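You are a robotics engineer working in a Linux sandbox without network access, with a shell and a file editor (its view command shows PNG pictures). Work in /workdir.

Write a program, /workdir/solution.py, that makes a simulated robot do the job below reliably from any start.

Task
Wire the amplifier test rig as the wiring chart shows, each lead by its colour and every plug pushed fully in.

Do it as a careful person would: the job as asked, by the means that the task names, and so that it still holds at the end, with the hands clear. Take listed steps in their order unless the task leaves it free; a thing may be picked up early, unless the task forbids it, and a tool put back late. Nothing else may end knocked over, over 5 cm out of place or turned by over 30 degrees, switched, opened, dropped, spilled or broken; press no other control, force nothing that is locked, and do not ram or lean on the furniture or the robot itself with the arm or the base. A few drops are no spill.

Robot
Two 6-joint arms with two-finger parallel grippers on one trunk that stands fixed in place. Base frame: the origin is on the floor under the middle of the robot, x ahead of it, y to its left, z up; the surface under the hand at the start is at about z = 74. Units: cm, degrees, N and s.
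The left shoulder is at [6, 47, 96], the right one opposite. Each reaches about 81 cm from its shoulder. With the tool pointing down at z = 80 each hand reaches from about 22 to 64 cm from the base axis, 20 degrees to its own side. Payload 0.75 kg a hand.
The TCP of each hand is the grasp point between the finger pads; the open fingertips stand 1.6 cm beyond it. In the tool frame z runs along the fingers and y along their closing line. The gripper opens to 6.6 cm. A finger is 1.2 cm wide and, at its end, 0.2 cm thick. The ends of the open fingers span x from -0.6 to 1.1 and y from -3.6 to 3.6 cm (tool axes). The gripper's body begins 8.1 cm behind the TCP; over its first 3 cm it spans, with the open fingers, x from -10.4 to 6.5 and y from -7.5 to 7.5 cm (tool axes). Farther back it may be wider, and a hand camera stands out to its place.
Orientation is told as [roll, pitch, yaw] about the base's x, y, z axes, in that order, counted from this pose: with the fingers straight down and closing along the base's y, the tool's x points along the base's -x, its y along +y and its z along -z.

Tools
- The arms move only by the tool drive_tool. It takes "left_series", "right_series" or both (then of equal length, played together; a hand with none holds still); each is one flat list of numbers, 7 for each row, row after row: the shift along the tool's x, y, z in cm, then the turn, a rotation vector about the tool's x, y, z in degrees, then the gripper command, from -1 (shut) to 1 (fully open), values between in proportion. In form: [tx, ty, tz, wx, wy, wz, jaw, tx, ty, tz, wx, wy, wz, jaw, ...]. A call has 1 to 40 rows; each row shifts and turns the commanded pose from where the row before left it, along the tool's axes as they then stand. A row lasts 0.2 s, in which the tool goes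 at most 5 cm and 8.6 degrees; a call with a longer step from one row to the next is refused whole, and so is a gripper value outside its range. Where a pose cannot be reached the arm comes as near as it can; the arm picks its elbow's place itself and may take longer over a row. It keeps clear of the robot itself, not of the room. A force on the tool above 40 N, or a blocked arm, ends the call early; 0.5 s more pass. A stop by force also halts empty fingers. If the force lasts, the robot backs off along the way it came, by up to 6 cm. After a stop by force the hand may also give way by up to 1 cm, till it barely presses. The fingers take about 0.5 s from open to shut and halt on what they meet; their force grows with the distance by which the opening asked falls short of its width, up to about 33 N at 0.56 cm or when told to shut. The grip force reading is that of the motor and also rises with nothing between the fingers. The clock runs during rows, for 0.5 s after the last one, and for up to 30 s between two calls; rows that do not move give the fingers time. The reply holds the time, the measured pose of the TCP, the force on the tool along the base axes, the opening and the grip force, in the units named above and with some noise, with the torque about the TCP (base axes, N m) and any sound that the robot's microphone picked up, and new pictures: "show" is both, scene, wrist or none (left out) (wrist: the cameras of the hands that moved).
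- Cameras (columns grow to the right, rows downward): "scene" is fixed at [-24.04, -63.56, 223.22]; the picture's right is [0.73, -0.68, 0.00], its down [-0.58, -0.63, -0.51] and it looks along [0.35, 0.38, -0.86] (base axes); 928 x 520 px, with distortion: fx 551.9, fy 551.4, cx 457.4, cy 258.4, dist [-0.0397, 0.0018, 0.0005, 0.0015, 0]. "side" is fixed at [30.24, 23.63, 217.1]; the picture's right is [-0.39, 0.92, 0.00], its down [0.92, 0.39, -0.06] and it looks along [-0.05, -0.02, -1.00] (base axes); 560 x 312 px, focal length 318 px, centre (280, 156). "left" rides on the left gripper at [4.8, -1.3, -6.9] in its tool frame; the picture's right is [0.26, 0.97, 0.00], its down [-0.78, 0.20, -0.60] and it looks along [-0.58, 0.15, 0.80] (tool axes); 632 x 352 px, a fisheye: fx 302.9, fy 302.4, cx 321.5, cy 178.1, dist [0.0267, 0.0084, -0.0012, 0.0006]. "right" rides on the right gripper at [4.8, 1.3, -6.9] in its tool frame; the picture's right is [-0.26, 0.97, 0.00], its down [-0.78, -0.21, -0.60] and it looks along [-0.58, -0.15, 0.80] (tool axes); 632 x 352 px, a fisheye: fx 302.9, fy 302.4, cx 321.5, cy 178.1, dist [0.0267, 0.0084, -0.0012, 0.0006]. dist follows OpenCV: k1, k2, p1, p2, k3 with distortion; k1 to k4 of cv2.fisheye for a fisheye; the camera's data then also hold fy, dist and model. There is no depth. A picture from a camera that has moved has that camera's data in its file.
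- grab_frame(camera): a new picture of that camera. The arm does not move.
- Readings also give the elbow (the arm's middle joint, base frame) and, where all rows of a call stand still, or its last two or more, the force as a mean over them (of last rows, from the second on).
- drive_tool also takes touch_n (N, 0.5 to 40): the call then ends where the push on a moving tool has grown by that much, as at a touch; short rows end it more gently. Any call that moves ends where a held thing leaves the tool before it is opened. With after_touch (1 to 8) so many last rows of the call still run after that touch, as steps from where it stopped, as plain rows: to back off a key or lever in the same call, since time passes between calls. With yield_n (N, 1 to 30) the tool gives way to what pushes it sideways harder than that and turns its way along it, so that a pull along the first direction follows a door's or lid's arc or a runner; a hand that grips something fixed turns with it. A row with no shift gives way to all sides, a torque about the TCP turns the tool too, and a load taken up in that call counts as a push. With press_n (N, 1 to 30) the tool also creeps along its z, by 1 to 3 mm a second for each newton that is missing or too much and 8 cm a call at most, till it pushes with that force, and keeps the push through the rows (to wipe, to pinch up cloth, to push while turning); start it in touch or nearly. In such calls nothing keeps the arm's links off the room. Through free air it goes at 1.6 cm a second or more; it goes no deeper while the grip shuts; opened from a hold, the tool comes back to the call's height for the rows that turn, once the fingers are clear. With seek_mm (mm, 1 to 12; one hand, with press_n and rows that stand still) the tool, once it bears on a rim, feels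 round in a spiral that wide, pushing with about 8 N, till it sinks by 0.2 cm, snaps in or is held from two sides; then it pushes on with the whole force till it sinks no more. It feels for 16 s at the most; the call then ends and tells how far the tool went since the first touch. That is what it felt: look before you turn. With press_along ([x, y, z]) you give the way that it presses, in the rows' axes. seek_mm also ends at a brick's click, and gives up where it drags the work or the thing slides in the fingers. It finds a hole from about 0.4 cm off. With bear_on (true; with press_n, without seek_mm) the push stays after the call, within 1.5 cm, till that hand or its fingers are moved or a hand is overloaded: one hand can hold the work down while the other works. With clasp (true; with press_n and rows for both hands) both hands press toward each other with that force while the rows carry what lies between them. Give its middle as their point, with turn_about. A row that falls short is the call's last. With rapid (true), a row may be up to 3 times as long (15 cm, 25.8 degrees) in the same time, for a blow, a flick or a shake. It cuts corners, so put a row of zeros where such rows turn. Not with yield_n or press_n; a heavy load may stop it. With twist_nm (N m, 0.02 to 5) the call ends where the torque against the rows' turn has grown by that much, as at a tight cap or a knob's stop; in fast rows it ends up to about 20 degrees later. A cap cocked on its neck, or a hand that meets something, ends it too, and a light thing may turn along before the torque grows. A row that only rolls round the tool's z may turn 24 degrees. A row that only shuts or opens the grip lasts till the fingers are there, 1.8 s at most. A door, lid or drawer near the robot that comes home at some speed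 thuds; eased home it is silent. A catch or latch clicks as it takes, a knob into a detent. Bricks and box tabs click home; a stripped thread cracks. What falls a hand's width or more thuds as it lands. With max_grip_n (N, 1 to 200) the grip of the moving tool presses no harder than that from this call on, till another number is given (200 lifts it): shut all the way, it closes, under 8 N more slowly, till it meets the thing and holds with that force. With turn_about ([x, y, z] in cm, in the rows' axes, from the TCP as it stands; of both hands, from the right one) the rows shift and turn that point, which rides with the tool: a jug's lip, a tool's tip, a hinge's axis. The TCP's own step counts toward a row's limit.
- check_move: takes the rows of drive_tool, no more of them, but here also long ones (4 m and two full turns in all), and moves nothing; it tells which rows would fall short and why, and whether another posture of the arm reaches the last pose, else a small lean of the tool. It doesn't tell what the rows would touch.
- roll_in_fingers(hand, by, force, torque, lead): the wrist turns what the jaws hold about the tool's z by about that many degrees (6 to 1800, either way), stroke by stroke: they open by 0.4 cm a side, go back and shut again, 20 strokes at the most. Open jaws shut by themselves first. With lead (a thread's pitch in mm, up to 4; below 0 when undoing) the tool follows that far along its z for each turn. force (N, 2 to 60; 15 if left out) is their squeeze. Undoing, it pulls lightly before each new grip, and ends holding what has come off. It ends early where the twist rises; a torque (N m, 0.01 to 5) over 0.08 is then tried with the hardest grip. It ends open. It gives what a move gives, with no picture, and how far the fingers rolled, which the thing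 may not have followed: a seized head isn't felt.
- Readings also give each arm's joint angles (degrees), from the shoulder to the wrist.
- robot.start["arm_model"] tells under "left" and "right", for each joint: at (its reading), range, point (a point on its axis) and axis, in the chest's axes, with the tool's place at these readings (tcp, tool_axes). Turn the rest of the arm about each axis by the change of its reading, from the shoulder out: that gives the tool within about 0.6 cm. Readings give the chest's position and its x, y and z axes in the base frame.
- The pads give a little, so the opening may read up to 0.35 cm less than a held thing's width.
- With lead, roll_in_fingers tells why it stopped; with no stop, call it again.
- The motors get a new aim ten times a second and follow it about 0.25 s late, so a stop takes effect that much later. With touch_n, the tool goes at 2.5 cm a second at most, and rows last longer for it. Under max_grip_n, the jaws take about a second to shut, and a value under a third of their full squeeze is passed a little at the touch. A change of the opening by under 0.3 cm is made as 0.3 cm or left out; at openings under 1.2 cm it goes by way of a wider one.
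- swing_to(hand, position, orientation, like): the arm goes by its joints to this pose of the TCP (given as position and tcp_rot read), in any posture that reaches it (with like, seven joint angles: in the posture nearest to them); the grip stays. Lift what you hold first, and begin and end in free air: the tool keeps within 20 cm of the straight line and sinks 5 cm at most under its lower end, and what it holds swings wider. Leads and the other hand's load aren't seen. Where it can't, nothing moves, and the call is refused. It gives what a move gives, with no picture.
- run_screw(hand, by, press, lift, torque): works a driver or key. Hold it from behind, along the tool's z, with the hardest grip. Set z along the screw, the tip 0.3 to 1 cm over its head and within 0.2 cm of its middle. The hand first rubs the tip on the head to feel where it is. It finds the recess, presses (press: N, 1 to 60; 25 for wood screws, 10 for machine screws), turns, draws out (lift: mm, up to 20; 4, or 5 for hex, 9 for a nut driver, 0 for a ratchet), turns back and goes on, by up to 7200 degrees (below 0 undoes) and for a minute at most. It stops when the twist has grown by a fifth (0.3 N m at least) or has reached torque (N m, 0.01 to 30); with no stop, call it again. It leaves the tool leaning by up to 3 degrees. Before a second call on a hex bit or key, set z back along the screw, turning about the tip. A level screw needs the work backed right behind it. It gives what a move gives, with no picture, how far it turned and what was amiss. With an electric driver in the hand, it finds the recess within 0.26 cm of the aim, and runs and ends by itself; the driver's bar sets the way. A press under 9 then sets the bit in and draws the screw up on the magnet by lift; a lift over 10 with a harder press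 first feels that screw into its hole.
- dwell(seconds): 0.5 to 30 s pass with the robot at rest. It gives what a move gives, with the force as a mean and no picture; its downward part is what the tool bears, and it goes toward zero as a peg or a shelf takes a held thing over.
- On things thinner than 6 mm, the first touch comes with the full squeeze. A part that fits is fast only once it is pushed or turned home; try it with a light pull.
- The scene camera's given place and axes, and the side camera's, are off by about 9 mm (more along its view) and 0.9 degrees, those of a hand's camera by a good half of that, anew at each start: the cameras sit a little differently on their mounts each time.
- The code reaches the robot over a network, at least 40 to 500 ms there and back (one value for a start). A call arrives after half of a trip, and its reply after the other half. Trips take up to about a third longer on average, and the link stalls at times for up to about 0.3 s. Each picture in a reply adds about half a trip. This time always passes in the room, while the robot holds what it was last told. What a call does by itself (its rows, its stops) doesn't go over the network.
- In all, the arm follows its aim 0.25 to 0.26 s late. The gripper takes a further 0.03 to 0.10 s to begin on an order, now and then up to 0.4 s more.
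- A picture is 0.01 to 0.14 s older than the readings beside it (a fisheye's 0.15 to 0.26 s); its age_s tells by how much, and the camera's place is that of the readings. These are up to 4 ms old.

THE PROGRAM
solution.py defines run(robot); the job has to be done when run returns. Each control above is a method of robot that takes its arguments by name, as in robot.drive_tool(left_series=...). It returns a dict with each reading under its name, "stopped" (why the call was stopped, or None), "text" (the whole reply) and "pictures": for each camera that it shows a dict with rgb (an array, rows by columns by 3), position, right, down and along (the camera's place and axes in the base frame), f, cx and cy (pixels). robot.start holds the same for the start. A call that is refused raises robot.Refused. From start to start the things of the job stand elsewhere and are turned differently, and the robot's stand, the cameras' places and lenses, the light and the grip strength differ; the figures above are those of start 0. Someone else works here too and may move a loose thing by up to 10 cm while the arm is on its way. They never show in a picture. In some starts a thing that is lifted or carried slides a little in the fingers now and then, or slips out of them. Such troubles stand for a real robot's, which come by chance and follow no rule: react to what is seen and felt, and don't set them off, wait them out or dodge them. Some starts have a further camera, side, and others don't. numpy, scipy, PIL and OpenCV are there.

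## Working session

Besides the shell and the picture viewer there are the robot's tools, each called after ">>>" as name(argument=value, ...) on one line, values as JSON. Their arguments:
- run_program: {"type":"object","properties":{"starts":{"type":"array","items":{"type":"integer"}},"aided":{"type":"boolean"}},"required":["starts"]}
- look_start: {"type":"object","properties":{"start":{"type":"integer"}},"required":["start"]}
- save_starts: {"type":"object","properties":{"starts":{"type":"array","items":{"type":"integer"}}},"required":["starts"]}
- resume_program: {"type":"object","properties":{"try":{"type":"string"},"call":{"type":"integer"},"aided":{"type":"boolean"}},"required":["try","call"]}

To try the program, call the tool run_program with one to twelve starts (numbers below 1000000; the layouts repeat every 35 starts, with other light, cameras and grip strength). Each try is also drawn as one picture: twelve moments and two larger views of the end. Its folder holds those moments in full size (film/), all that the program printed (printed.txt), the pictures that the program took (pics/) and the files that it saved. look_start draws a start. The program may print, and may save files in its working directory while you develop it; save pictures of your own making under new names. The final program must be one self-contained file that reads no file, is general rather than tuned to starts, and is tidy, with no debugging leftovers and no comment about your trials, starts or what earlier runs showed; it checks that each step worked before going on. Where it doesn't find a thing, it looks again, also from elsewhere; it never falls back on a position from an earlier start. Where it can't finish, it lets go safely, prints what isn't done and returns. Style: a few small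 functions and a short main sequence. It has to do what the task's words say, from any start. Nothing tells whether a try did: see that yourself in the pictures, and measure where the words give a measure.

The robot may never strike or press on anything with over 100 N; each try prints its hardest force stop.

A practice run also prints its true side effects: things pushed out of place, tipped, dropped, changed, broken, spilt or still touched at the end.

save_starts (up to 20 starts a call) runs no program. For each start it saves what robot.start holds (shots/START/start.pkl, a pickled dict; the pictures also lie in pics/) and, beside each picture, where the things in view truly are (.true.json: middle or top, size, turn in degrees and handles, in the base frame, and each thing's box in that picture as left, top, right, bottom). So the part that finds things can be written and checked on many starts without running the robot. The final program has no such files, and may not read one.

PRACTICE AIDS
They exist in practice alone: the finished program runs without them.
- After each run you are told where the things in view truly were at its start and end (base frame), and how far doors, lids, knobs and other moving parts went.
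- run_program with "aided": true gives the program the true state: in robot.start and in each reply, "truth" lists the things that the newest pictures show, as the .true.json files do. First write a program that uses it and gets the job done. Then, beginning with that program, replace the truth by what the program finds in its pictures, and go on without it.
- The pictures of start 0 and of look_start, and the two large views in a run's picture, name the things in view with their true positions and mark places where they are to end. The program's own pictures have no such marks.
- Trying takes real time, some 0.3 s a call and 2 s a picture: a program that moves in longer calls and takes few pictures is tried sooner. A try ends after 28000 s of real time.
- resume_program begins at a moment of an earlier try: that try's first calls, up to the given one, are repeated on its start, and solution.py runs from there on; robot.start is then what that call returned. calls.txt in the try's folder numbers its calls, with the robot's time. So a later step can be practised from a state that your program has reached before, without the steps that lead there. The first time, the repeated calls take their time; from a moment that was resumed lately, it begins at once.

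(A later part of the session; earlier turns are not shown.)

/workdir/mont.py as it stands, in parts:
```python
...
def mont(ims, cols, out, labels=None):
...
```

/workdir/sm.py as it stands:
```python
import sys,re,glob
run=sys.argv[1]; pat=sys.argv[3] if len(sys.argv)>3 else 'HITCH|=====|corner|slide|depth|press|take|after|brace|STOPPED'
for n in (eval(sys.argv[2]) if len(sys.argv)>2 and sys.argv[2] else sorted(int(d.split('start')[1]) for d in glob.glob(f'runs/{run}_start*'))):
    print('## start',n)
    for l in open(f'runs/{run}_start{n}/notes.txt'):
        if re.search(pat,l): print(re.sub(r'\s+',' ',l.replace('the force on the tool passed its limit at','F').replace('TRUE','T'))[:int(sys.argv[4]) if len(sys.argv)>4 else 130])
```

>>> run_program(starts=[7,13,33,0,1,2,3,4,5,6,8,34], aided=true)

```text
start 7: the program ran to its end; ended at 196 s after 100 calls; force stops 1, the hardest at 40 N; side effects: none; picture: runs/040_start7/film.png
truly, at the start (base frame, cm): patch lead middle [27.5, 55.3, 74.2]; banana plug middle [24.8, 44.2, 74.6], turned 180.0 degrees; banana plug middle [28.6, 44.2, 74.6], turned 180.0 degrees; patch lead middle [17.3, 69.9, 74.1]; banana plug middle [20.4, 59.0, 74.6], turned -154.0 degrees; banana plug middle [23.9, 60.6, 74.6], turned -154.0 degrees; patch lead middle [46.0, 62.7, 74.2]; banana plug middle [38.1, 54.5, 74.6], turned 145.0 degrees; banana plug middle [41.2, 52.3, 74.6], turned 145.0 degrees; patch lead middle [22.6, -79.5, 74.2]; jack plug middle [21.4, -68.3, 74.6], turned -4.0 degrees; jack plug middle [25.2, -68.5, 74.6], turned -4.0 degrees; patch lead middle [30.8, -78.3, 74.2]; banana plug middle [29.4, -67.0, 74.6], turned -3.0 degrees; banana plug middle [33.2, -67.1, 74.6], turned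 -3.0 degrees; patch lead middle [38.5, -81.3, 74.2]
truly, at the end (base frame, cm): patch lead middle [27.5, 55.3, 74.2]; banana plug middle [24.8, 44.2, 74.6], turned 180.0 degrees; banana plug middle [28.6, 44.2, 74.6], turned 180.0 degrees; patch lead middle [17.3, 69.9, 74.1]; banana plug middle [20.4, 59.0, 74.6], turned -154.0 degrees; banana plug middle [23.9, 60.6, 74.6], turned -154.0 degrees; patch lead middle [46.0, 62.7, 74.2]; banana plug middle [38.1, 54.5, 74.6], turned 145.0 degrees; banana plug middle [41.2, 52.3, 74.6], turned 145.0 degrees; patch lead middle [22.6, -79.5, 74.2]; jack plug middle [21.4, -68.3, 74.6], turned -4.0 degrees; jack plug middle [25.2, -68.5, 74.6], turned -3.0 degrees; patch lead middle [37.4, -23.8, 76.6]; banana plug middle [44.9, -35.0, 78.3], turned -91.0 degrees; banana plug middle [45.0, -12.9, 78.3], turned -90.0 degrees; patch lead middle [38.5, -81.3, 74.2]
calls 100 sim 196.0 real 2105

start 13: the program ran to its end; ended at 330 s after 144 calls; force stops 0; side effects: none; picture: runs/040_start13/film.png
truly, at the start (base frame, cm): patch lead middle [40.4, 61.4, 74.2]; banana plug middle [36.1, 50.9, 74.6], turned 167.0 degrees; banana plug middle [39.8, 50.1, 74.6], turned 167.0 degrees; patch lead middle [22.6, 66.8, 74.2]; banana plug middle [25.0, 55.7, 74.6], turned -158.0 degrees; banana plug middle [28.6, 57.1, 74.6], turned -158.0 degrees; patch lead middle [46.4, 70.1, 74.2]; banana plug middle [44.7, 58.8, 74.6], turned -179.0 degrees; banana plug middle [48.5, 58.9, 74.6], turned -179.0 degrees; patch lead middle [30.3, -74.1, 74.2]; jack plug middle [27.9, -63.9, 74.6], turned 18.0 degrees; jack plug middle [31.5, -62.7, 74.6], turned 18.0 degrees; patch lead middle [33.0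, -80.1, 74.4]; banana plug middle [33.1, -69.5, 74.6], turned -9.0 degrees; banana plug middle [36.9, -70.2, 74.6], turned -9.0 degrees; patch lead middle [36.3, -74.5, 74.2]
truly, at the end (base frame, cm): patch lead middle [40.4, 61.4, 74.2]; banana plug middle [36.1, 50.9, 74.6], turned 167.0 degrees; banana plug middle [39.8, 50.1, 74.6], turned 167.0 degrees; patch lead middle [30.8, 11.1, 75.0]; banana plug middle [50.2, 10.8, 78.3], turned -90.0 degrees; patch lead middle [46.4, 70.1, 74.2]; banana plug middle [44.7, 58.8, 74.6], turned -179.0 degrees; banana plug middle [48.5, 58.9, 74.6], turned -179.0 degrees; patch lead middle [30.3, -74.1, 74.2]; jack plug middle [27.9, -63.9, 74.6], turned 18.0 degrees; jack plug middle [31.5, -62.7, 74.6], turned 18.0 degrees; patch lead middle [33.0, -80.1, 74.4]; banana plug middle [33.1, -69.5, 74.6], turned -9.0 degrees; banana plug middle [36.9, -70.2, 74.6], turned -9.0 degrees; patch lead middle [36.3, -74.5, 74.2]; banana plug middle [37.3, -63.2, 74.6], turned -15.0 degrees
Not done: the yellow lead is not fully in DC +
calls 144 sim 329.8 real 2672

start 33: the program ran to its end; ended at 273 s after 127 calls; force stops 1, the hardest at 40 N; side effects: rig is still touched; picture: runs/040_start33/film.png
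truly, at the start (base frame, cm): patch lead middle [34.2, 90.7, 74.2]; banana plug middle [32.7, 79.4, 74.6], turned -178.0 degrees; banana plug middle [36.5, 79.5, 74.6], turned -178.0 degrees; patch lead middle [40.3, 76.8, 74.2]; banana plug middle [34.2, 67.2, 74.6], turned 157.0 degrees; banana plug middle [37.7, 65.7, 74.6], turned 157.0 degrees; patch lead middle [51.5, 87.6, 74.2]; banana plug middle [46.1, 77.5, 74.6], turned 161.0 degrees; banana plug middle [49.7, 76.3, 74.6], turned 161.0 degrees; patch lead middle [30.2, -57.1, 74.2]; jack plug middle [28.4, -46.0, 74.6], turned 0.0 degrees; jack plug middle [32.2, -46.0, 74.6], turned 0.0 degrees; patch lead middle [40.9, -61.7, 74.4]; banana plug middle [34.1, -52.8, 74.6], turned 24.0 degrees; banana plug middle [37.4, -50.8, 74.6], turned 22.0 degrees; patch lead middle [43.3, -61.5, 74.4]
truly, at the end (base frame, cm): patch lead middle [27.6, 35.7, 76.3]; banana plug middle [37.9, 40.1, 78.3], turned -90.0 degrees; banana plug middle [37.3, 30.8, 78.3], turned -90.0 degrees; patch lead middle [40.3, 76.8, 74.2]; banana plug middle [34.3, 67.2, 74.6], turned 158.0 degrees; banana plug middle [37.7, 65.7, 74.6], turned 157.0 degrees; patch lead middle [51.5, 87.6, 74.2]; banana plug middle [46.1, 77.5, 74.6], turned 161.0 degrees; banana plug middle [49.7, 76.3, 74.6], turned 161.0 degrees; patch lead middle [30.2, -57.1, 74.2]; jack plug middle [28.4, -46.0, 74.6], turned 0.0 degrees; jack plug middle [32.2, -46.0, 74.6], turned 0.0 degrees; patch lead middle [40.9, -61.7, 74.4]; banana plug middle [34.1, -52.8, 74.6], turned 24.0 degrees; banana plug middle [37.4, -50.8, 74.6], turned 22.0 degrees; patch lead middle [43.3, -61.5, 74.4]
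calls 128 sim 272.4 real 2753

start 0: the program ran to its end; ended at 183 s after 84 calls; force stops 0; side effects: none; picture: runs/040_start0/film.png
truly, at the start (base frame, cm): patch lead middle [36.1, 70.9, 74.2]; banana plug middle [36.5, 59.5, 74.6], turned -168.0 degrees; banana plug middle [40.2, 60.3, 74.6], turned -168.0 degrees; patch lead middle [23.2, 85.1, 74.2]; banana plug middle [26.0, 74.1, 74.6], turned -156.0 degrees; banana plug middle [29.4, 75.7, 74.6], turned -156.0 degrees; patch lead middle [32.1, 69.8, 74.4]; banana plug middle [29.0, 58.7, 74.6], turned 178.0 degrees; banana plug middle [32.8, 58.6, 74.6], turned 178.0 degrees; patch lead middle [34.0, -70.1, 74.2]; jack plug middle [35.7, -60.9, 74.6], turned 8.0 degrees; jack plug middle [39.5, -60.4, 74.6], turned 8.0 degrees; patch lead middle [25.6, -58.8, 74.2]; banana plug middle [24.3, -47.5, 74.6], turned -3.0 degrees; banana plug middle [28.1, -47.7, 74.6], turned -3.0 degrees; patch lead middle [43.2, -60.8, 74.2]
truly, at the end (base frame, cm): patch lead middle [38.2, 29.2, 76.9]; banana plug middle [48.2, 25.3, 78.3], turned 89.0 degrees; banana plug middle [48.3, 34.6, 78.3], turned -90.0 degrees; patch lead middle [23.2, 85.1, 74.2]; banana plug middle [26.0, 74.1, 74.6], turned -156.0 degrees; banana plug middle [29.4, 75.7, 74.6], turned -156.0 degrees; patch lead middle [30.2, 68.0, 74.8]; banana plug middle [27.2, 58.2, 74.7], turned -32.0 degrees; banana plug middle [30.3, 56.5, 74.6], turned 1.0 degrees; patch lead middle [34.0, -70.1, 74.2]; jack plug middle [35.7, -60.9, 74.6], turned 8.0 degrees; jack plug middle [39.5, -60.4, 74.6], turned 8.0 degrees; patch lead middle [25.6, -58.8, 74.2]; banana plug middle [24.3, -47.5, 74.6], turned -3.0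 degrees; banana plug middle [28.1, -47.7, 74.6], turned -3.0 degrees; patch lead middle [43.2, -60.8, 74.2]
 "solution.py", line 592, in move
    drive({arm: arm.command_for(goal, pushes.get(arm)) for arm, goal in goals.items()}, speed, **options)
    ~~~~~^^^^^^^^^^^^^^^^^^^^^^^^^^^^^^^^^^^^^^^^^^^^^^^^^^^^^^^^^^^^^^^^^^^^^^^^^^^^^^^^^^^^^^^^^^^^^^^^
  File "solution.py", line 576, in drive
    reply = first.robot.drive_tool(show='wrist' if look and row + 40 > count + hold else 'none',
                                   **{key: rows[7 * row:7 * row + 280] for key, rows in series.items()})
  File "solution.py", line 1167, in call
    t0 = _time.time(); res = getattr(s.r, name)(**kw)
                             ~~~~~~~~~~~~~~~~~~^^^^^^
           ~~~~~~~~~~~~^^
Refused: the controller broke the call off; the robot may have moved

calls 84 sim 173.5 real 1977

start 1: the program ran to its end; ended at 181 s after 90 calls; force stops 0; side effects: none; picture: runs/040_start1/film.png
truly, at the start (base frame, cm): patch lead middle [28.2, 63.6, 74.2]; banana plug middle [29.1, 52.3, 74.6], turned -166.0 degrees; banana plug middle [32.8, 53.2, 74.6], turned -166.0 degrees; patch lead middle [36.9, 74.8, 74.2]; banana plug middle [35.1, 63.5, 74.6], turned -179.0 degrees; banana plug middle [38.9, 63.6, 74.6], turned -179.0 degrees; patch lead middle [53.5, 73.4, 74.2]; banana plug middle [46.2, 64.7, 74.6], turned 150.0 degrees; banana plug middle [49.5, 62.8, 74.6], turned 150.0 degrees; patch lead middle [28.0, -74.5, 74.2]; jack plug middle [26.0, -63.4, 74.6], turned 0.0 degrees; jack plug middle [29.8, -63.4, 74.6], turned 0.0 degrees; patch lead middle [38.6, -74.9, 74.2]; banana plug middle [33.4, -64.4, 74.6], turned 20.0 degrees; banana plug middle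 [36.7, -64.2, 74.6], turned 18.0 degrees; patch lead middle [43.5, -76.4, 74.4]
truly, at the end (base frame, cm): patch lead middle [28.2, 63.6, 74.2]; banana plug middle [29.1, 52.3, 74.6], turned -166.0 degrees; banana plug middle [32.8, 53.2, 74.6], turned -166.0 degrees; patch lead middle [37.2, 7.5, 76.3]; banana plug middle [47.5, 11.1, 78.3], turned -90.0 degrees; banana plug middle [47.4, 3.7, 78.3], turned -91.0 degrees; patch lead middle [53.5, 73.4, 74.2]; banana plug middle [46.2, 64.7, 74.6], turned 150.0 degrees; banana plug middle [49.5, 62.8, 74.6], turned 150.0 degrees; patch lead middle [28.0, -74.5, 74.2]; patch lead middle [38.6, -74.9, 74.2]; patch lead middle [43.5, -76.4, 74.4]; banana plug middle [45.4, -65.1, 74.6], turned 0.0 degrees; teal t-shirt middle [58.9, 48.3, 77.2], its own corners (two of the hem, then the upper outer ends) [[53.9, 44.1, 74.2], [57.6, 55.8, 74.1], [51.6, 48.9, 74.5], [62.7, 41.1, 74.1]], the middle of its top edge [53.1, 40.8, 75.6], 15% lying open; folded grey t-shirt middle [66.4, -59.1, 76.9], turned -89.0 degrees; folded grey t-shirt middle [68.1, -58.6, 74.9], turned -91.0 degrees
 "solution.py", line 592, in move
    drive({arm: arm.command_for(goal, pushes.get(arm)) for arm, goal in goals.items()}, speed, **options)
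    ~~~~~^^^^^^^^^^^^^^^^^^^^^^^^^^^^^^^^^^^^^^^^^^^^^^^^^^^^^^^^^^^^^^^^^^^^^^^^^^^^^^^^^^^^^^^^^^^^^^^^
  File "solution.py", line 576, in drive
    reply = first.robot.drive_tool(show='wrist' if look and row + 40 > count + hold else 'none',
                                   **{key: rows[7 * row:7 * row + 280] for key, rows in series.items()})
  File "solution.py", line 1167, in call
    t0 = _time.time(); res = getattr(s.r, name)(**kw)
                             ~~~~~~~~~~~~~~~~~~^^^^^^
           ~~~~~~~~~~~~^^
Refused: the controller broke the call off; the robot may have moved

calls 90 sim 172.6 real 1933

start 2: the program ran to its end; ended at 254 s after 127 calls; force stops 1, the hardest at 40 N; side effects: none; picture: runs/040_start2/film.png
truly, at the start (base frame, cm): patch lead middle [32.6, 77.5, 74.2]; banana plug middle [33.4, 65.7, 74.6], turned -173.0 degrees; banana plug middle [36.7, 67.4, 74.6], turned -166.0 degrees; patch lead middle [29.2, 68.4, 74.2]; banana plug middle [28.0, 57.0, 74.6], turned -175.0 degrees; banana plug middle [31.7, 57.4, 74.6], turned -174.0 degrees; patch lead middle [41.4, 77.8, 74.2]; banana plug middle [42.0, 66.4, 74.6], turned -167.0 degrees; banana plug middle [45.7, 67.3, 74.6], turned -167.0 degrees; patch lead middle [27.3, -63.4, 74.2]; jack plug middle [24.3, -52.5, 74.6], turned 6.0 degrees; jack plug middle [28.1, -52.1, 74.6], turned 6.0 degrees; patch lead middle [35.2, -74.2, 74.2]; banana plug middle [33.5, -63.3, 74.6], turned -10.0 degrees; banana plug middle [37.3, -64.0, 74.6], turned -10.0 degrees; patch lead middle [41.1, -66.0, 74.2]
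truly, at the end (base frame, cm): patch lead middle [32.6, 77.5, 74.2]; banana plug middle [33.4, 65.7, 74.6], turned -173.0 degrees; banana plug middle [36.7, 67.4, 74.6], turned -166.0 degrees; patch lead middle [29.2, 68.4, 74.2]; banana plug middle [28.0, 57.0, 74.6], turned -175.0 degrees; banana plug middle [31.7, 57.4, 74.6], turned -174.0 degrees; patch lead middle [41.4, 77.8, 74.2]; banana plug middle [42.0, 66.4, 74.6], turned -167.0 degrees; banana plug middle [45.7, 67.3, 74.6], turned -167.0 degrees; patch lead middle [27.3, -63.4, 74.2]; jack plug middle [24.3, -52.5, 74.6], turned 6.0 degrees; jack plug middle [28.1, -52.2, 74.6], turned 6.0 degrees; patch lead middle [34.8, -73.9, 74.2]; banana plug middle [33.5, -63.3, 74.6], turned -10.0 degrees; banana plug middle [35.8, -63.3, 74.6], turned -7.0 degrees; patch lead middle [42.1, -17.1, 76.8]
calls 127 sim 254.0 real 2543

start 3: the program ran to its end; ended at 301 s after 142 calls; force stops 0; side effects: none; picture: runs/040_start3/film.png
truly, at the start (base frame, cm): patch lead middle [37.4, 67.5, 74.2]; banana plug middle [34.5, 55.9, 74.6], turned 170.0 degrees; banana plug middle [38.5, 56.9, 74.6], turned 171.0 degrees; patch lead middle [23.3, 70.5, 74.2]; banana plug middle [25.9, 59.4, 74.6], turned -157.0 degrees; banana plug middle [29.4, 60.9, 74.6], turned -157.0 degrees; patch lead middle [43.4, 69.6, 74.2]; banana plug middle [41.9, 58.6, 74.6], turned -178.0 degrees; banana plug middle [45.1, 58.0, 74.6], turned -179.0 degrees; patch lead middle [24.5, -72.8, 74.2]; jack plug middle [25.9, -61.6, 74.6], turned -16.0 degrees; jack plug middle [29.5, -62.7, 74.6], turned -16.0 degrees; patch lead middle [32.8, -77.5, 74.2]; banana plug middle [33.6, -66.1, 74.6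], turned -14.0 degrees; banana plug middle [37.3, -67.0, 74.6], turned -14.0 degrees; patch lead middle [40.9, -78.2, 74.2]
truly, at the end (base frame, cm): patch lead middle [37.4, 67.5, 74.2]; banana plug middle [34.5, 55.9, 74.6], turned 169.0 degrees; banana plug middle [38.5, 56.9, 74.6], turned 171.0 degrees; patch lead middle [31.0, 11.4, 75.1]; banana plug middle [50.4, 11.3, 78.3], turned -90.0 degrees; patch lead middle [43.4, 69.6, 74.2]; banana plug middle [41.9, 58.6, 74.6], turned -178.0 degrees; banana plug middle [45.1, 58.0, 74.6], turned -179.0 degrees; patch lead middle [24.5, -72.8, 74.2]; jack plug middle [25.9, -61.6, 74.6], turned -16.0 degrees; jack plug middle [29.5, -62.7, 74.6], turned -16.0 degrees; patch lead middle [32.8, -77.5, 74.2]; banana plug middle [33.6, -66.1, 74.6], turned -14.0 degrees; banana plug middle [37.3, -67.0, 74.6], turned -14.0 degrees; patch lead middle [40.9, -78.2, 74.2]; banana plug middle [41.0, -66.9, 74.6], turned -10.0 degrees
Not done: the yellow lead is not fully in DC +
calls 142 sim 300.5 real 2491

start 4: the program ran to its end; ended at 269 s after 139 calls; force stops 4, the hardest at 40 N; side effects: rig is still touched; picture: runs/040_start4/film.png
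truly, at the start (base frame, cm): patch lead middle [38.5, 68.9, 74.2]; banana plug middle [31.1, 60.3, 74.6], turned 149.0 degrees; banana plug middle [34.4, 58.3, 74.6], turned 149.0 degrees; patch lead middle [26.9, 80.2, 74.2]; banana plug middle [24.9, 69.0, 74.6], turned 180.0 degrees; banana plug middle [28.7, 69.0, 74.6], turned 180.0 degrees; patch lead middle [43.9, 83.7, 74.2]; banana plug middle [40.3, 72.8, 74.6], turned 169.0 degrees; banana plug middle [44.0, 72.5, 74.6], turned 171.0 degrees; patch lead middle [25.5, -61.7, 74.2]; jack plug middle [26.5, -50.5, 74.6], turned -15.0 degrees; jack plug middle [30.2, -51.4, 74.6], turned -15.0 degrees; patch lead middle [35.7, -61.7, 74.2]; banana plug middle [34.3, -50.4, 74.6], turned -3.0 degrees; banana plug middle [38.1, -50.6, 74.6], turned -3.0 degrees; patch lead middle [44.4, -68.3, 74.2]
truly, at the end (base frame, cm): patch lead middle [29.6, 38.4, 75.4]; banana plug middle [39.0, 33.8, 78.3], turned -92.0 degrees; banana plug middle [36.7, 31.8, 75.1], turned -132.0 degrees; patch lead middle [26.1, 79.9, 74.2]; banana plug middle [24.9, 69.0, 74.6], turned 180.0 degrees; banana plug middle [26.4, 68.5, 74.6], turned 175.0 degrees; patch lead middle [31.7, 58.8, 74.4]; banana plug middle [23.2, 42.4, 75.1], turned 152.0 degrees; banana plug middle [46.7, 69.7, 74.6], turned -57.0 degrees; patch lead middle [25.5, -61.7, 74.2]; jack plug middle [26.5, -50.5, 74.6], turned -15.0 degrees; jack plug middle [30.2, -51.4, 74.6], turned -15.0 degrees; patch lead middle [35.7, -61.7, 74.2]; banana plug middle [34.3, -50.4, 74.6], turned -3.0 degrees; banana plug middle [38.1, -50.6, 74.6], turned -3.0 degrees; patch lead middle [44.4, -68.3, 74.2]
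calls 140 sim 268.9 real 2633

start 5: the program ran to its end; ended at 332 s after 152 calls; force stops 0; side effects: rig yellow lead a on the floor; rig yellow lead b on the floor; rig is still touched; picture: runs/040_start5/film.png
truly, at the start (base frame, cm): patch lead middle [32.9, 61.8, 74.2]; banana plug middle [35.6, 50.7, 74.6], turned -157.0 degrees; banana plug middle [39.1, 52.2, 74.6], turned -157.0 degrees; patch lead middle [22.5, 60.1, 74.2]; banana plug middle [25.4, 49.1, 74.6], turned -156.0 degrees; banana plug middle [28.9, 50.7, 74.6], turned -156.0 degrees; patch lead middle [46.6, 69.9, 74.2]; banana plug middle [41.0, 60.0, 74.6], turned 160.0 degrees; banana plug middle [44.6, 58.7, 74.6], turned 160.0 degrees; patch lead middle [25.5, -80.0, 74.3]; jack plug middle [26.7, -69.3, 74.6], turned -16.0 degrees; jack plug middle [30.3, -70.4, 74.6], turned -16.0 degrees; patch lead middle [33.4, -74.4, 74.2]; banana plug middle [34.1, -63.0, 74.6], turned -13.0 degrees; banana plug middle [37.8, -63.9, 74.6], turned -13.0 degrees; patch lead middle [43.5, -76.3, 74.2]
truly, at the end (base frame, cm): patch lead middle [32.9, 61.8, 74.2]; banana plug middle [35.6, 50.7, 74.6], turned -157.0 degrees; banana plug middle [39.1, 52.2, 74.6], turned -157.0 degrees; patch lead middle [27.7, 31.3, 0.4]; patch lead middle [46.6, 69.9, 74.2]; banana plug middle [41.0, 60.0, 74.6], turned 160.0 degrees; banana plug middle [44.6, 58.7, 74.6], turned 160.0 degrees; patch lead middle [25.5, -80.0, 74.3]; jack plug middle [26.7, -69.3, 74.6], turned -16.0 degrees; jack plug middle [30.3, -70.4, 74.6], turned -16.0 degrees; patch lead middle [33.4, -74.4, 74.2]; banana plug middle [34.1, -63.0, 74.6], turned -13.0 degrees; banana plug middle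 [37.8, -63.9, 74.6], turned -13.0 degrees; patch lead middle [43.5, -76.3, 74.2]; banana plug middle [41.6, -65.1, 74.6], turned 0.0 degrees; banana plug middle [45.4, -65.1, 74.6], turned 0.0 degrees
calls 153 sim 331.6 real 2161

start 6: the program ran to its end; ended at 244 s after 130 calls; force stops 2, the hardest at 40 N; side effects: none; picture: runs/040_start6/film.png
truly, at the start (base frame, cm): patch lead middle [23.0, 62.9, 74.6]; banana plug middle [27.5, 52.8, 74.6], turned -149.0 degrees; banana plug middle [30.7, 54.8, 74.6], turned -149.0 degrees; patch lead middle [28.1, 71.1, 74.2]; banana plug middle [21.1, 62.1, 74.6], turned 152.0 degrees; banana plug middle [24.5, 60.3, 74.6], turned 152.0 degrees; patch lead middle [40.7, 72.9, 74.2]; banana plug middle [34.8, 63.2, 74.6], turned 158.0 degrees; banana plug middle [38.3, 61.8, 74.6], turned 158.0 degrees; patch lead middle [21.6, -74.7, 74.2]; jack plug middle [21.2, -65.3, 74.6], turned 9.0 degrees; jack plug middle [24.9, -64.7, 74.6], turned 9.0 degrees; patch lead middle [28.9, -72.9, 74.2]; banana plug middle [29.3, -61.6, 74.6], turned -12.0 degrees; banana plug middle [33.0, -62.3, 74.6], turned -12.0 degrees; patch lead middle [39.1, -70.2, 74.2]
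truly, at the end (base frame, cm): patch lead middle [23.0, 62.9, 74.6]; banana plug middle [27.5, 52.8, 74.6], turned -149.0 degrees; banana plug middle [30.7, 54.8, 74.6], turned -149.0 degrees; patch lead middle [28.1, 71.1, 74.2]; banana plug middle [24.5, 60.3, 74.6], turned 152.0 degrees; patch lead middle [40.7, 72.9, 74.2]; banana plug middle [34.8, 63.2, 74.6], turned 158.0 degrees; banana plug middle [38.3, 61.8, 74.6], turned 158.0 degrees; patch lead middle [21.6, -74.7, 74.2]; jack plug middle [21.2, -65.3, 74.6], turned 9.0 degrees; jack plug middle [24.9, -64.7, 74.6], turned 9.0 degrees; patch lead middle [29.1, -71.6, 74.2]; banana plug middle [29.3, -61.5, 74.6], turned -14.0 degrees; banana plug middle [30.8, -59.7, 74.6], turned -4.0 degrees; patch lead middle [39.0, -17.2, 76.5]; banana plug middle [45.2, -6.1, 78.3], turned -90.0 degrees
calls 130 sim 244.2 real 2378

start 8: the program ran to its end; ended at 332 s after 177 calls; force stops 4, the hardest at 40 N; side effects: rig white lead b is still touched; rig is still touched; picture: runs/040_start8/film.png
truly, at the start (base frame, cm): patch lead middle [32.8, 65.0, 74.2]; banana plug middle [25.0, 56.8, 74.6], turned 146.0 degrees; banana plug middle [28.1, 54.7, 74.6], turned 146.0 degrees; patch lead middle [26.5, 75.7, 74.2]; banana plug middle [20.3, 66.1, 74.6], turned 157.0 degrees; banana plug middle [23.8, 64.7, 74.6], turned 157.0 degrees; patch lead middle [37.9, 79.9, 74.2]; banana plug middle [35.2, 68.8, 74.6], turned 176.0 degrees; banana plug middle [39.0, 68.5, 74.6], turned 176.0 degrees; patch lead middle [23.5, -66.0, 74.2]; jack plug middle [20.6, -55.2, 74.6], turned 5.0 degrees; jack plug middle [24.4, -54.8, 74.6], turned 5.0 degrees; patch lead middle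 [30.3, -67.6, 74.2]; banana plug middle [28.4, -56.4, 74.6], turned 0.0 degrees; banana plug middle [32.2, -56.4, 74.6], turned 0.0 degrees; patch lead middle [38.4, -74.6, 74.2]
truly, at the end (base frame, cm): patch lead middle [32.8, 65.0, 74.2]; banana plug middle [25.0, 56.8, 74.6], turned 146.0 degrees; banana plug middle [28.1, 54.7, 74.6], turned 146.0 degrees; patch lead middle [26.5, 75.7, 74.2]; banana plug middle [20.3, 66.1, 74.6], turned 157.0 degrees; banana plug middle [23.8, 64.7, 74.6], turned 157.0 degrees; patch lead middle [37.9, 79.9, 74.2]; banana plug middle [35.2, 68.8, 74.6], turned 176.0 degrees; banana plug middle [39.0, 68.5, 74.6], turned 176.0 degrees; patch lead middle [23.5, -66.0, 74.2]; jack plug middle [24.4, -54.8, 74.6], turned 5.0 degrees; patch lead middle [30.3, -67.6, 74.2]; banana plug middle [28.4, -56.4, 74.6], turned 0.0 degrees; banana plug middle [32.0, -56.4, 74.6], turned 2.0 degrees; patch lead middle [24.7, -19.7, 78.0]; banana plug middle [35.7, -28.9, 78.3], turned -90.0 degrees
calls 178 sim 331.9 real 2223

start 34: the program ran to its end; ended at 193 s after 97 calls; force stops 0; side effects: none; picture: runs/040_start34/film.png
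truly, at the start (base frame, cm): patch lead middle [37.9, 65.3, 74.4]; banana plug middle [32.3, 55.6, 74.6], turned 158.0 degrees; banana plug middle [35.8, 54.2, 74.6], turned 158.0 degrees; patch lead middle [24.0, 82.4, 74.2]; banana plug middle [21.8, 71.2, 74.6], turned 179.0 degrees; banana plug middle [25.6, 71.2, 74.6], turned 179.0 degrees; patch lead middle [32.4, 78.4, 74.2]; banana plug middle [33.5, 67.1, 74.6], turned -165.0 degrees; banana plug middle [37.2, 68.1, 74.6], turned -165.0 degrees; patch lead middle [16.8, -73.7, 74.2]; jack plug middle [15.1, -62.5, 74.6], turned -10.0 degrees; jack plug middle [18.8, -63.1, 74.6], turned -10.0 degrees; patch lead middle [26.9, -66.8, 74.2]; banana plug middle [22.8, -56.1, 74.6], turned 11.0 degrees; banana plug middle [26.6, -55.4, 74.6], turned 11.0 degrees; patch lead middle [37.2, -70.5, 74.2]
truly, at the end (base frame, cm): patch lead middle [37.9, 65.3, 74.4]; banana plug middle [32.3, 55.6, 74.6], turned 158.0 degrees; banana plug middle [35.8, 54.2, 74.6], turned 158.0 degrees; patch lead middle [24.0, 82.4, 74.2]; banana plug middle [21.8, 71.2, 74.6], turned 179.0 degrees; banana plug middle [25.6, 71.2, 74.6], turned 179.0 degrees; patch lead middle [32.4, 78.4, 74.2]; banana plug middle [33.5, 67.1, 74.6], turned -165.0 degrees; banana plug middle [37.2, 68.1, 74.6], turned -165.0 degrees; patch lead middle [16.8, -73.7, 74.2]; jack plug middle [15.1, -62.5, 74.6], turned -10.0 degrees; jack plug middle [18.8, -63.1, 74.6], turned -10.0 degrees; patch lead middle [26.9, -66.8, 74.2]; banana plug middle [22.8, -56.1, 74.6], turned 11.0 degrees; banana plug middle [26.6, -55.4, 74.6], turned 11.0 degrees; patch lead middle [32.4, -17.7, 76.8]
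calls 97 sim 193.0 real 1555
```

```bash
cd /workdir; tail -3 runs/040_start0/notes.txt | sed 's/  */ /g' | cut -c1-200; tail -4 runs/040_start0/times.txt; tail -3 runs/040_start0/calls.txt | cut -c1-250; tail -3 runs/040_start1/notes.txt | sed 's/  */ /g'| cut -c1-200;  tail -4 runs/040_start1/times.txt; for n in 0 1 2 3 4 5 6 7 8 13 33 34; do sort -k2 -n -r runs/040_start$n/times.txt | head -1; done | tr '\n' ';'; python sm.py 040 "[13,3,5]" 'HITCH|=====|present|depth|after|behind' 125
```

```text
82 t172 move r [ 35.9 -27. 81.3 -0.4 -27.7 -0. ] err [-0.04 -0.17 -0.31 -0.37 0.26 0.22] w 0.00 F [0. 2. 5.] lag [ 0.1 -0. -0.2 0. 0.1 -0.2] v 4 
83 t174 move l [36.9 41.4 81.3 0.6 -9.1 -0.9] err [-0.45 0.27 -0.33 0.63 0.87 -0.36] w 0.00 F [-12. 2. 2.] lag [ 0.2 -0.3 1. -0.2 -0. -0.1] v 0.50 
83 t174 move r [ 36.8 -27. 81.2 -0.2 -27.5 -0.8] err [-0.08 -0.15 -0.37 -0.19 0.48 -0.5 ] w 0.00 F [-8. -5. 4.] lag [ 0.1 0.1 0.6 -0.3 0.1 0.5] v 0.50 
80 6.8 2.3 0
81 2.7 1.1 0
82 2.8 1.1 0
83 3.7 1.5 0
81 170.9 s drive_tool
82 172.0 s drive_tool
83 173.5 s drive_tool
88 t171 move r [ 35.6 -36.9 81.2 -0.6 -19.6 0.5] err [-0.18 -0.2 -0.43 -0.54 0.41 -0.01] w 0.00 F [2. 4. 7.] lag [ 0.3 0.2 -0.1 -1. 0.1 1.1] v 4 
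89 t173 move l [ 36.1 31.4 81.2 0.4 -27.4 -0. ] err [-0.22 0.08 -0.37 0.37 0.59 -0.16] w 0.00 F [-9. 5. 5.] lag [ 0.2 -0. 0.8 -0.3 -0.1 0. ] v 0.50 
89 t173 move r [ 36.5 -36.8 81.2 -0.2 -19. 0.1] err [-0.26 -0.14 -0.43 -0.18 0.98 -0.24] w 0.00 F [-10. -2. 1.] lag [ 0.1 0.1 0.6 0.5 -0.1 -0.5] v 0.50 
86 4.1 1.9 0
87 4.5 1.1 0
88 2.4 1.0 0
89 3.6 1.7 0
15 379.6 4.7 0;15 366.3 4.6 0;122 496.3 8.7 0;137 408.6 8.6 0;15 372.4 4.6 0;15 371.1 4.9 0;126 535.0 8.3 0;96 550.6 8.4 0;15 295.8 4.2 0;15 398.0 4.9 0;15 368.9 4.7 0;93 366.4 5.3 0;## start 13
24 t68 ===== yellow COM [27.68 58.5 74.55] -67.82 T d[-0.1 0.32 0.05] yaw-0 tilt90 
37 t92 present [-0.1 0.05 0.03] lean 15.10 16.00 T d[0.33 0.02 0.1 ] yaw-1 tilt90 
44 t104 depth [-3.46 -3.53] False 98.65 [38.77 -2.95] 0.39 T d[0.34 0.07 0.14] yaw-0 tilt93 
51 t117 after COM [38.84 -2.96 74. ] 0.58 T d[0.3 0.08 0.06] yaw-1 tilt90 
67 t151 HITCH no loose yellow plug was found @ connect>fetch 
83 t187 HITCH no loose yellow plug was found @ connect>fetch 
99 t222 HITCH no loose yellow plug was found @ connect>fetch 
115 t258 HITCH no loose yellow plug was found @ connect>fetch 
131 t294 HITCH no loose yellow plug was found @ connect>fetch 
## start 3
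24 t64 ===== yellow COM [29.24 62.38 74.55] -67.78 T d[-0.31 -0.41 0.05] yaw1 tilt90 
37 t87 present [0.01 0.02 0.06] lean 15.02 16.10 T d[ 0.26 0.37 -0.04] yaw1 tilt90 
44 t98 depth [-3.33 -3.27] False 97.07 [38.87 -3.14] -0.46 T d[0.3 0.42 0.02] yaw1 tilt90 
50 t108 after COM [38.85 -3.09 74. ] -0.53 T d[0.12 0.4 0.06] yaw1 tilt91 
65 t138 HITCH no loose yellow plug was found @ connect>fetch 
81 t170 HITCH no loose yellow plug was found @ connect>fetch 
97 t203 HITCH no loose yellow plug was found @ connect>fetch 
113 t235 HITCH no loose yellow plug was found @ connect>fetch 
129 t268 HITCH no loose yellow plug was found @ connect>fetch 
## start 5
24 t71 ===== yellow COM [27.65 52.68 74.55] -64.99 T d[0.57 0.29 0.05] yaw-1 tilt90 
37 t95 present [0.08 0. 0. ] lean 15.15 15.89 T d[ 0.26 -0.27 -0.03] yaw-1 tilt90 
44 t107 depth [-4.04 -3.95] False 99.52 [39.39 -2.22] 0.02 T d[ 0.3 -0.3 0.06] yaw-0 tilt91 
46 t112 present [0.08 0.01 0.06] lean 15.15 14.76 T d[ 0.24 -0.25 -0.07] yaw-0 tilt91 
53 t123 depth [-3.87 -3.87] False 99.23 [39.39 -2.22] 0.06 T d[ 0.15 -0.27 0.04] yaw-0 tilt93 
55 t128 present [-0.07 0.02 0.23] lean 14.76 11.54 T d[ 0.14 -0.27 -0.05] yaw-0 tilt94 
62 t140 depth [-4.46 -4.47] False 97.00 [39.4 -2.28] 0.06 T d[ 0.23 -0.25 -0.07] yaw-1 tilt91 
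64 t144 present [ 0. -0. 0.02] lean 11.54 11.09 T d[ 0.16 -0.23 -0.1 ] yaw-0 tilt91 
71 t156 depth [-4.44 -4.47] False 97.02 [39.38 -2.29] 0.04 T d[ 0.22 -0.35 -0.02] yaw0 tilt93 
73 t160 present [-0.11 0. 0.32] lean 11.09 5.90 T d[ 0.24 -0.28 -0.11] yaw-1 tilt94 
80 t172 depth [-4.43 -4.4 ] False 94.00 [39.39 -2.28] 0.12 T d[ 0.21 -0.32 -0.01] yaw-0 tilt90 
82 t176 present [-0.01 -0.05 0.15] lean 5.90 4.53 T d[ 0.27 -0.35 -0.06] yaw-1 tilt93 
89 t188 depth [-4.48 -4.47] False 91.74 [39.4 -2.25] 0.11 T d[ 0.25 -0.29 -0.02] yaw-0 tilt94 
90 t190 HITCH the plug does not go in @ connect>plug_in>set_in 
114 t246 HITCH no loose yellow plug was found @ connect>fetch 
130 t283 HITCH no loose yellow plug was found @ connect>fetch 
146 t319 HITCH no loose yellow plug was found @ connect>fetch 
```

```bash
cd /workdir && ls runs/040_start13/film runs/040_start13/pics | head -40 | tr '\n' ' '; python - <<'E'
import cv2,glob,numpy as np
ims=[]
for n in (13,3,5):
    F=sorted(glob.glob(f'/workdir/runs/040_start{n}/film/*'))
    for k in (2,3,4,5):
        a=cv2.imread(F[k]); ims.append(a)
print(a.shape,F)
E
```

```text
runs/040_start13/film: 00_0s.png 01_25s.png 02_55s.png 03_72s.png 04_90s.png 05_108s.png 06_138s.png 07_161s.png 08_192s.png 09_228s.png 10_286s.png 11_330s.png  runs/040_start13/pics: 000_left.json 000_left.png 000_right.json 000_right.png 000_scene.json 000_scene.png 000_side.json 000_side.png 003_left.json 003_left.png 003_right.json 003_right.png 004_left.json 004_left.png 004_right.json 004_right.png 006_left.json 006_left.png 006_right.json 006_right.png 008_left.json 008_left.png 008_right.json 008_right.png 009_left.json (400, 640, 3) ['/workdir/runs/040_start5/film/00_0s.png', '/workdir/runs/040_start5/film/01_28s.png', '/workdir/runs/040_start5/film/02_58s.png',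 '/workdir/runs/040_start5/film/03_75s.png', '/workdir/runs/040_start5/film/04_93s.png', '/workdir/runs/040_start5/film/05_112s.png', '/workdir/runs/040_start5/film/06_142s.png', '/workdir/runs/040_start5/film/07_168s.png', '/workdir/runs/040_start5/film/08_199s.png', '/workdir/runs/040_start5/film/09_233s.png', '/workdir/runs/040_start5/film/10_292s.png', '/workdir/runs/040_start5/film/11_332s.png']
```

```bash
cd /workdir && cat > fm.py <<'E'
"""fm.py RUN 'start:idx ...' cols scale: film frames"""
import cv2,glob,sys; from mont import mont
ims=[];lab=[];k=float(sys.argv[4]) if len(sys.argv)>4 else 1
for it in sys.argv[2].split():
    n,i=map(int,it.split(':')); F=sorted(glob.glob(f'/workdir/runs/{sys.argv[1]}_start{n}/film/*')); ims.append(cv2.resize(cv2.imread(F[i]),None,fx=k,fy=k,interpolation=cv2.INTER_AREA)); lab.append(f'{n}:'+F[i].split('/')[-1][:-4])
mont(ims,int(sys.argv[3]),'v/a.png',lab)
E
python fm.py 040 "13:3 13:4 13:5 13:7" 2 1
```

```text
(no output)
```

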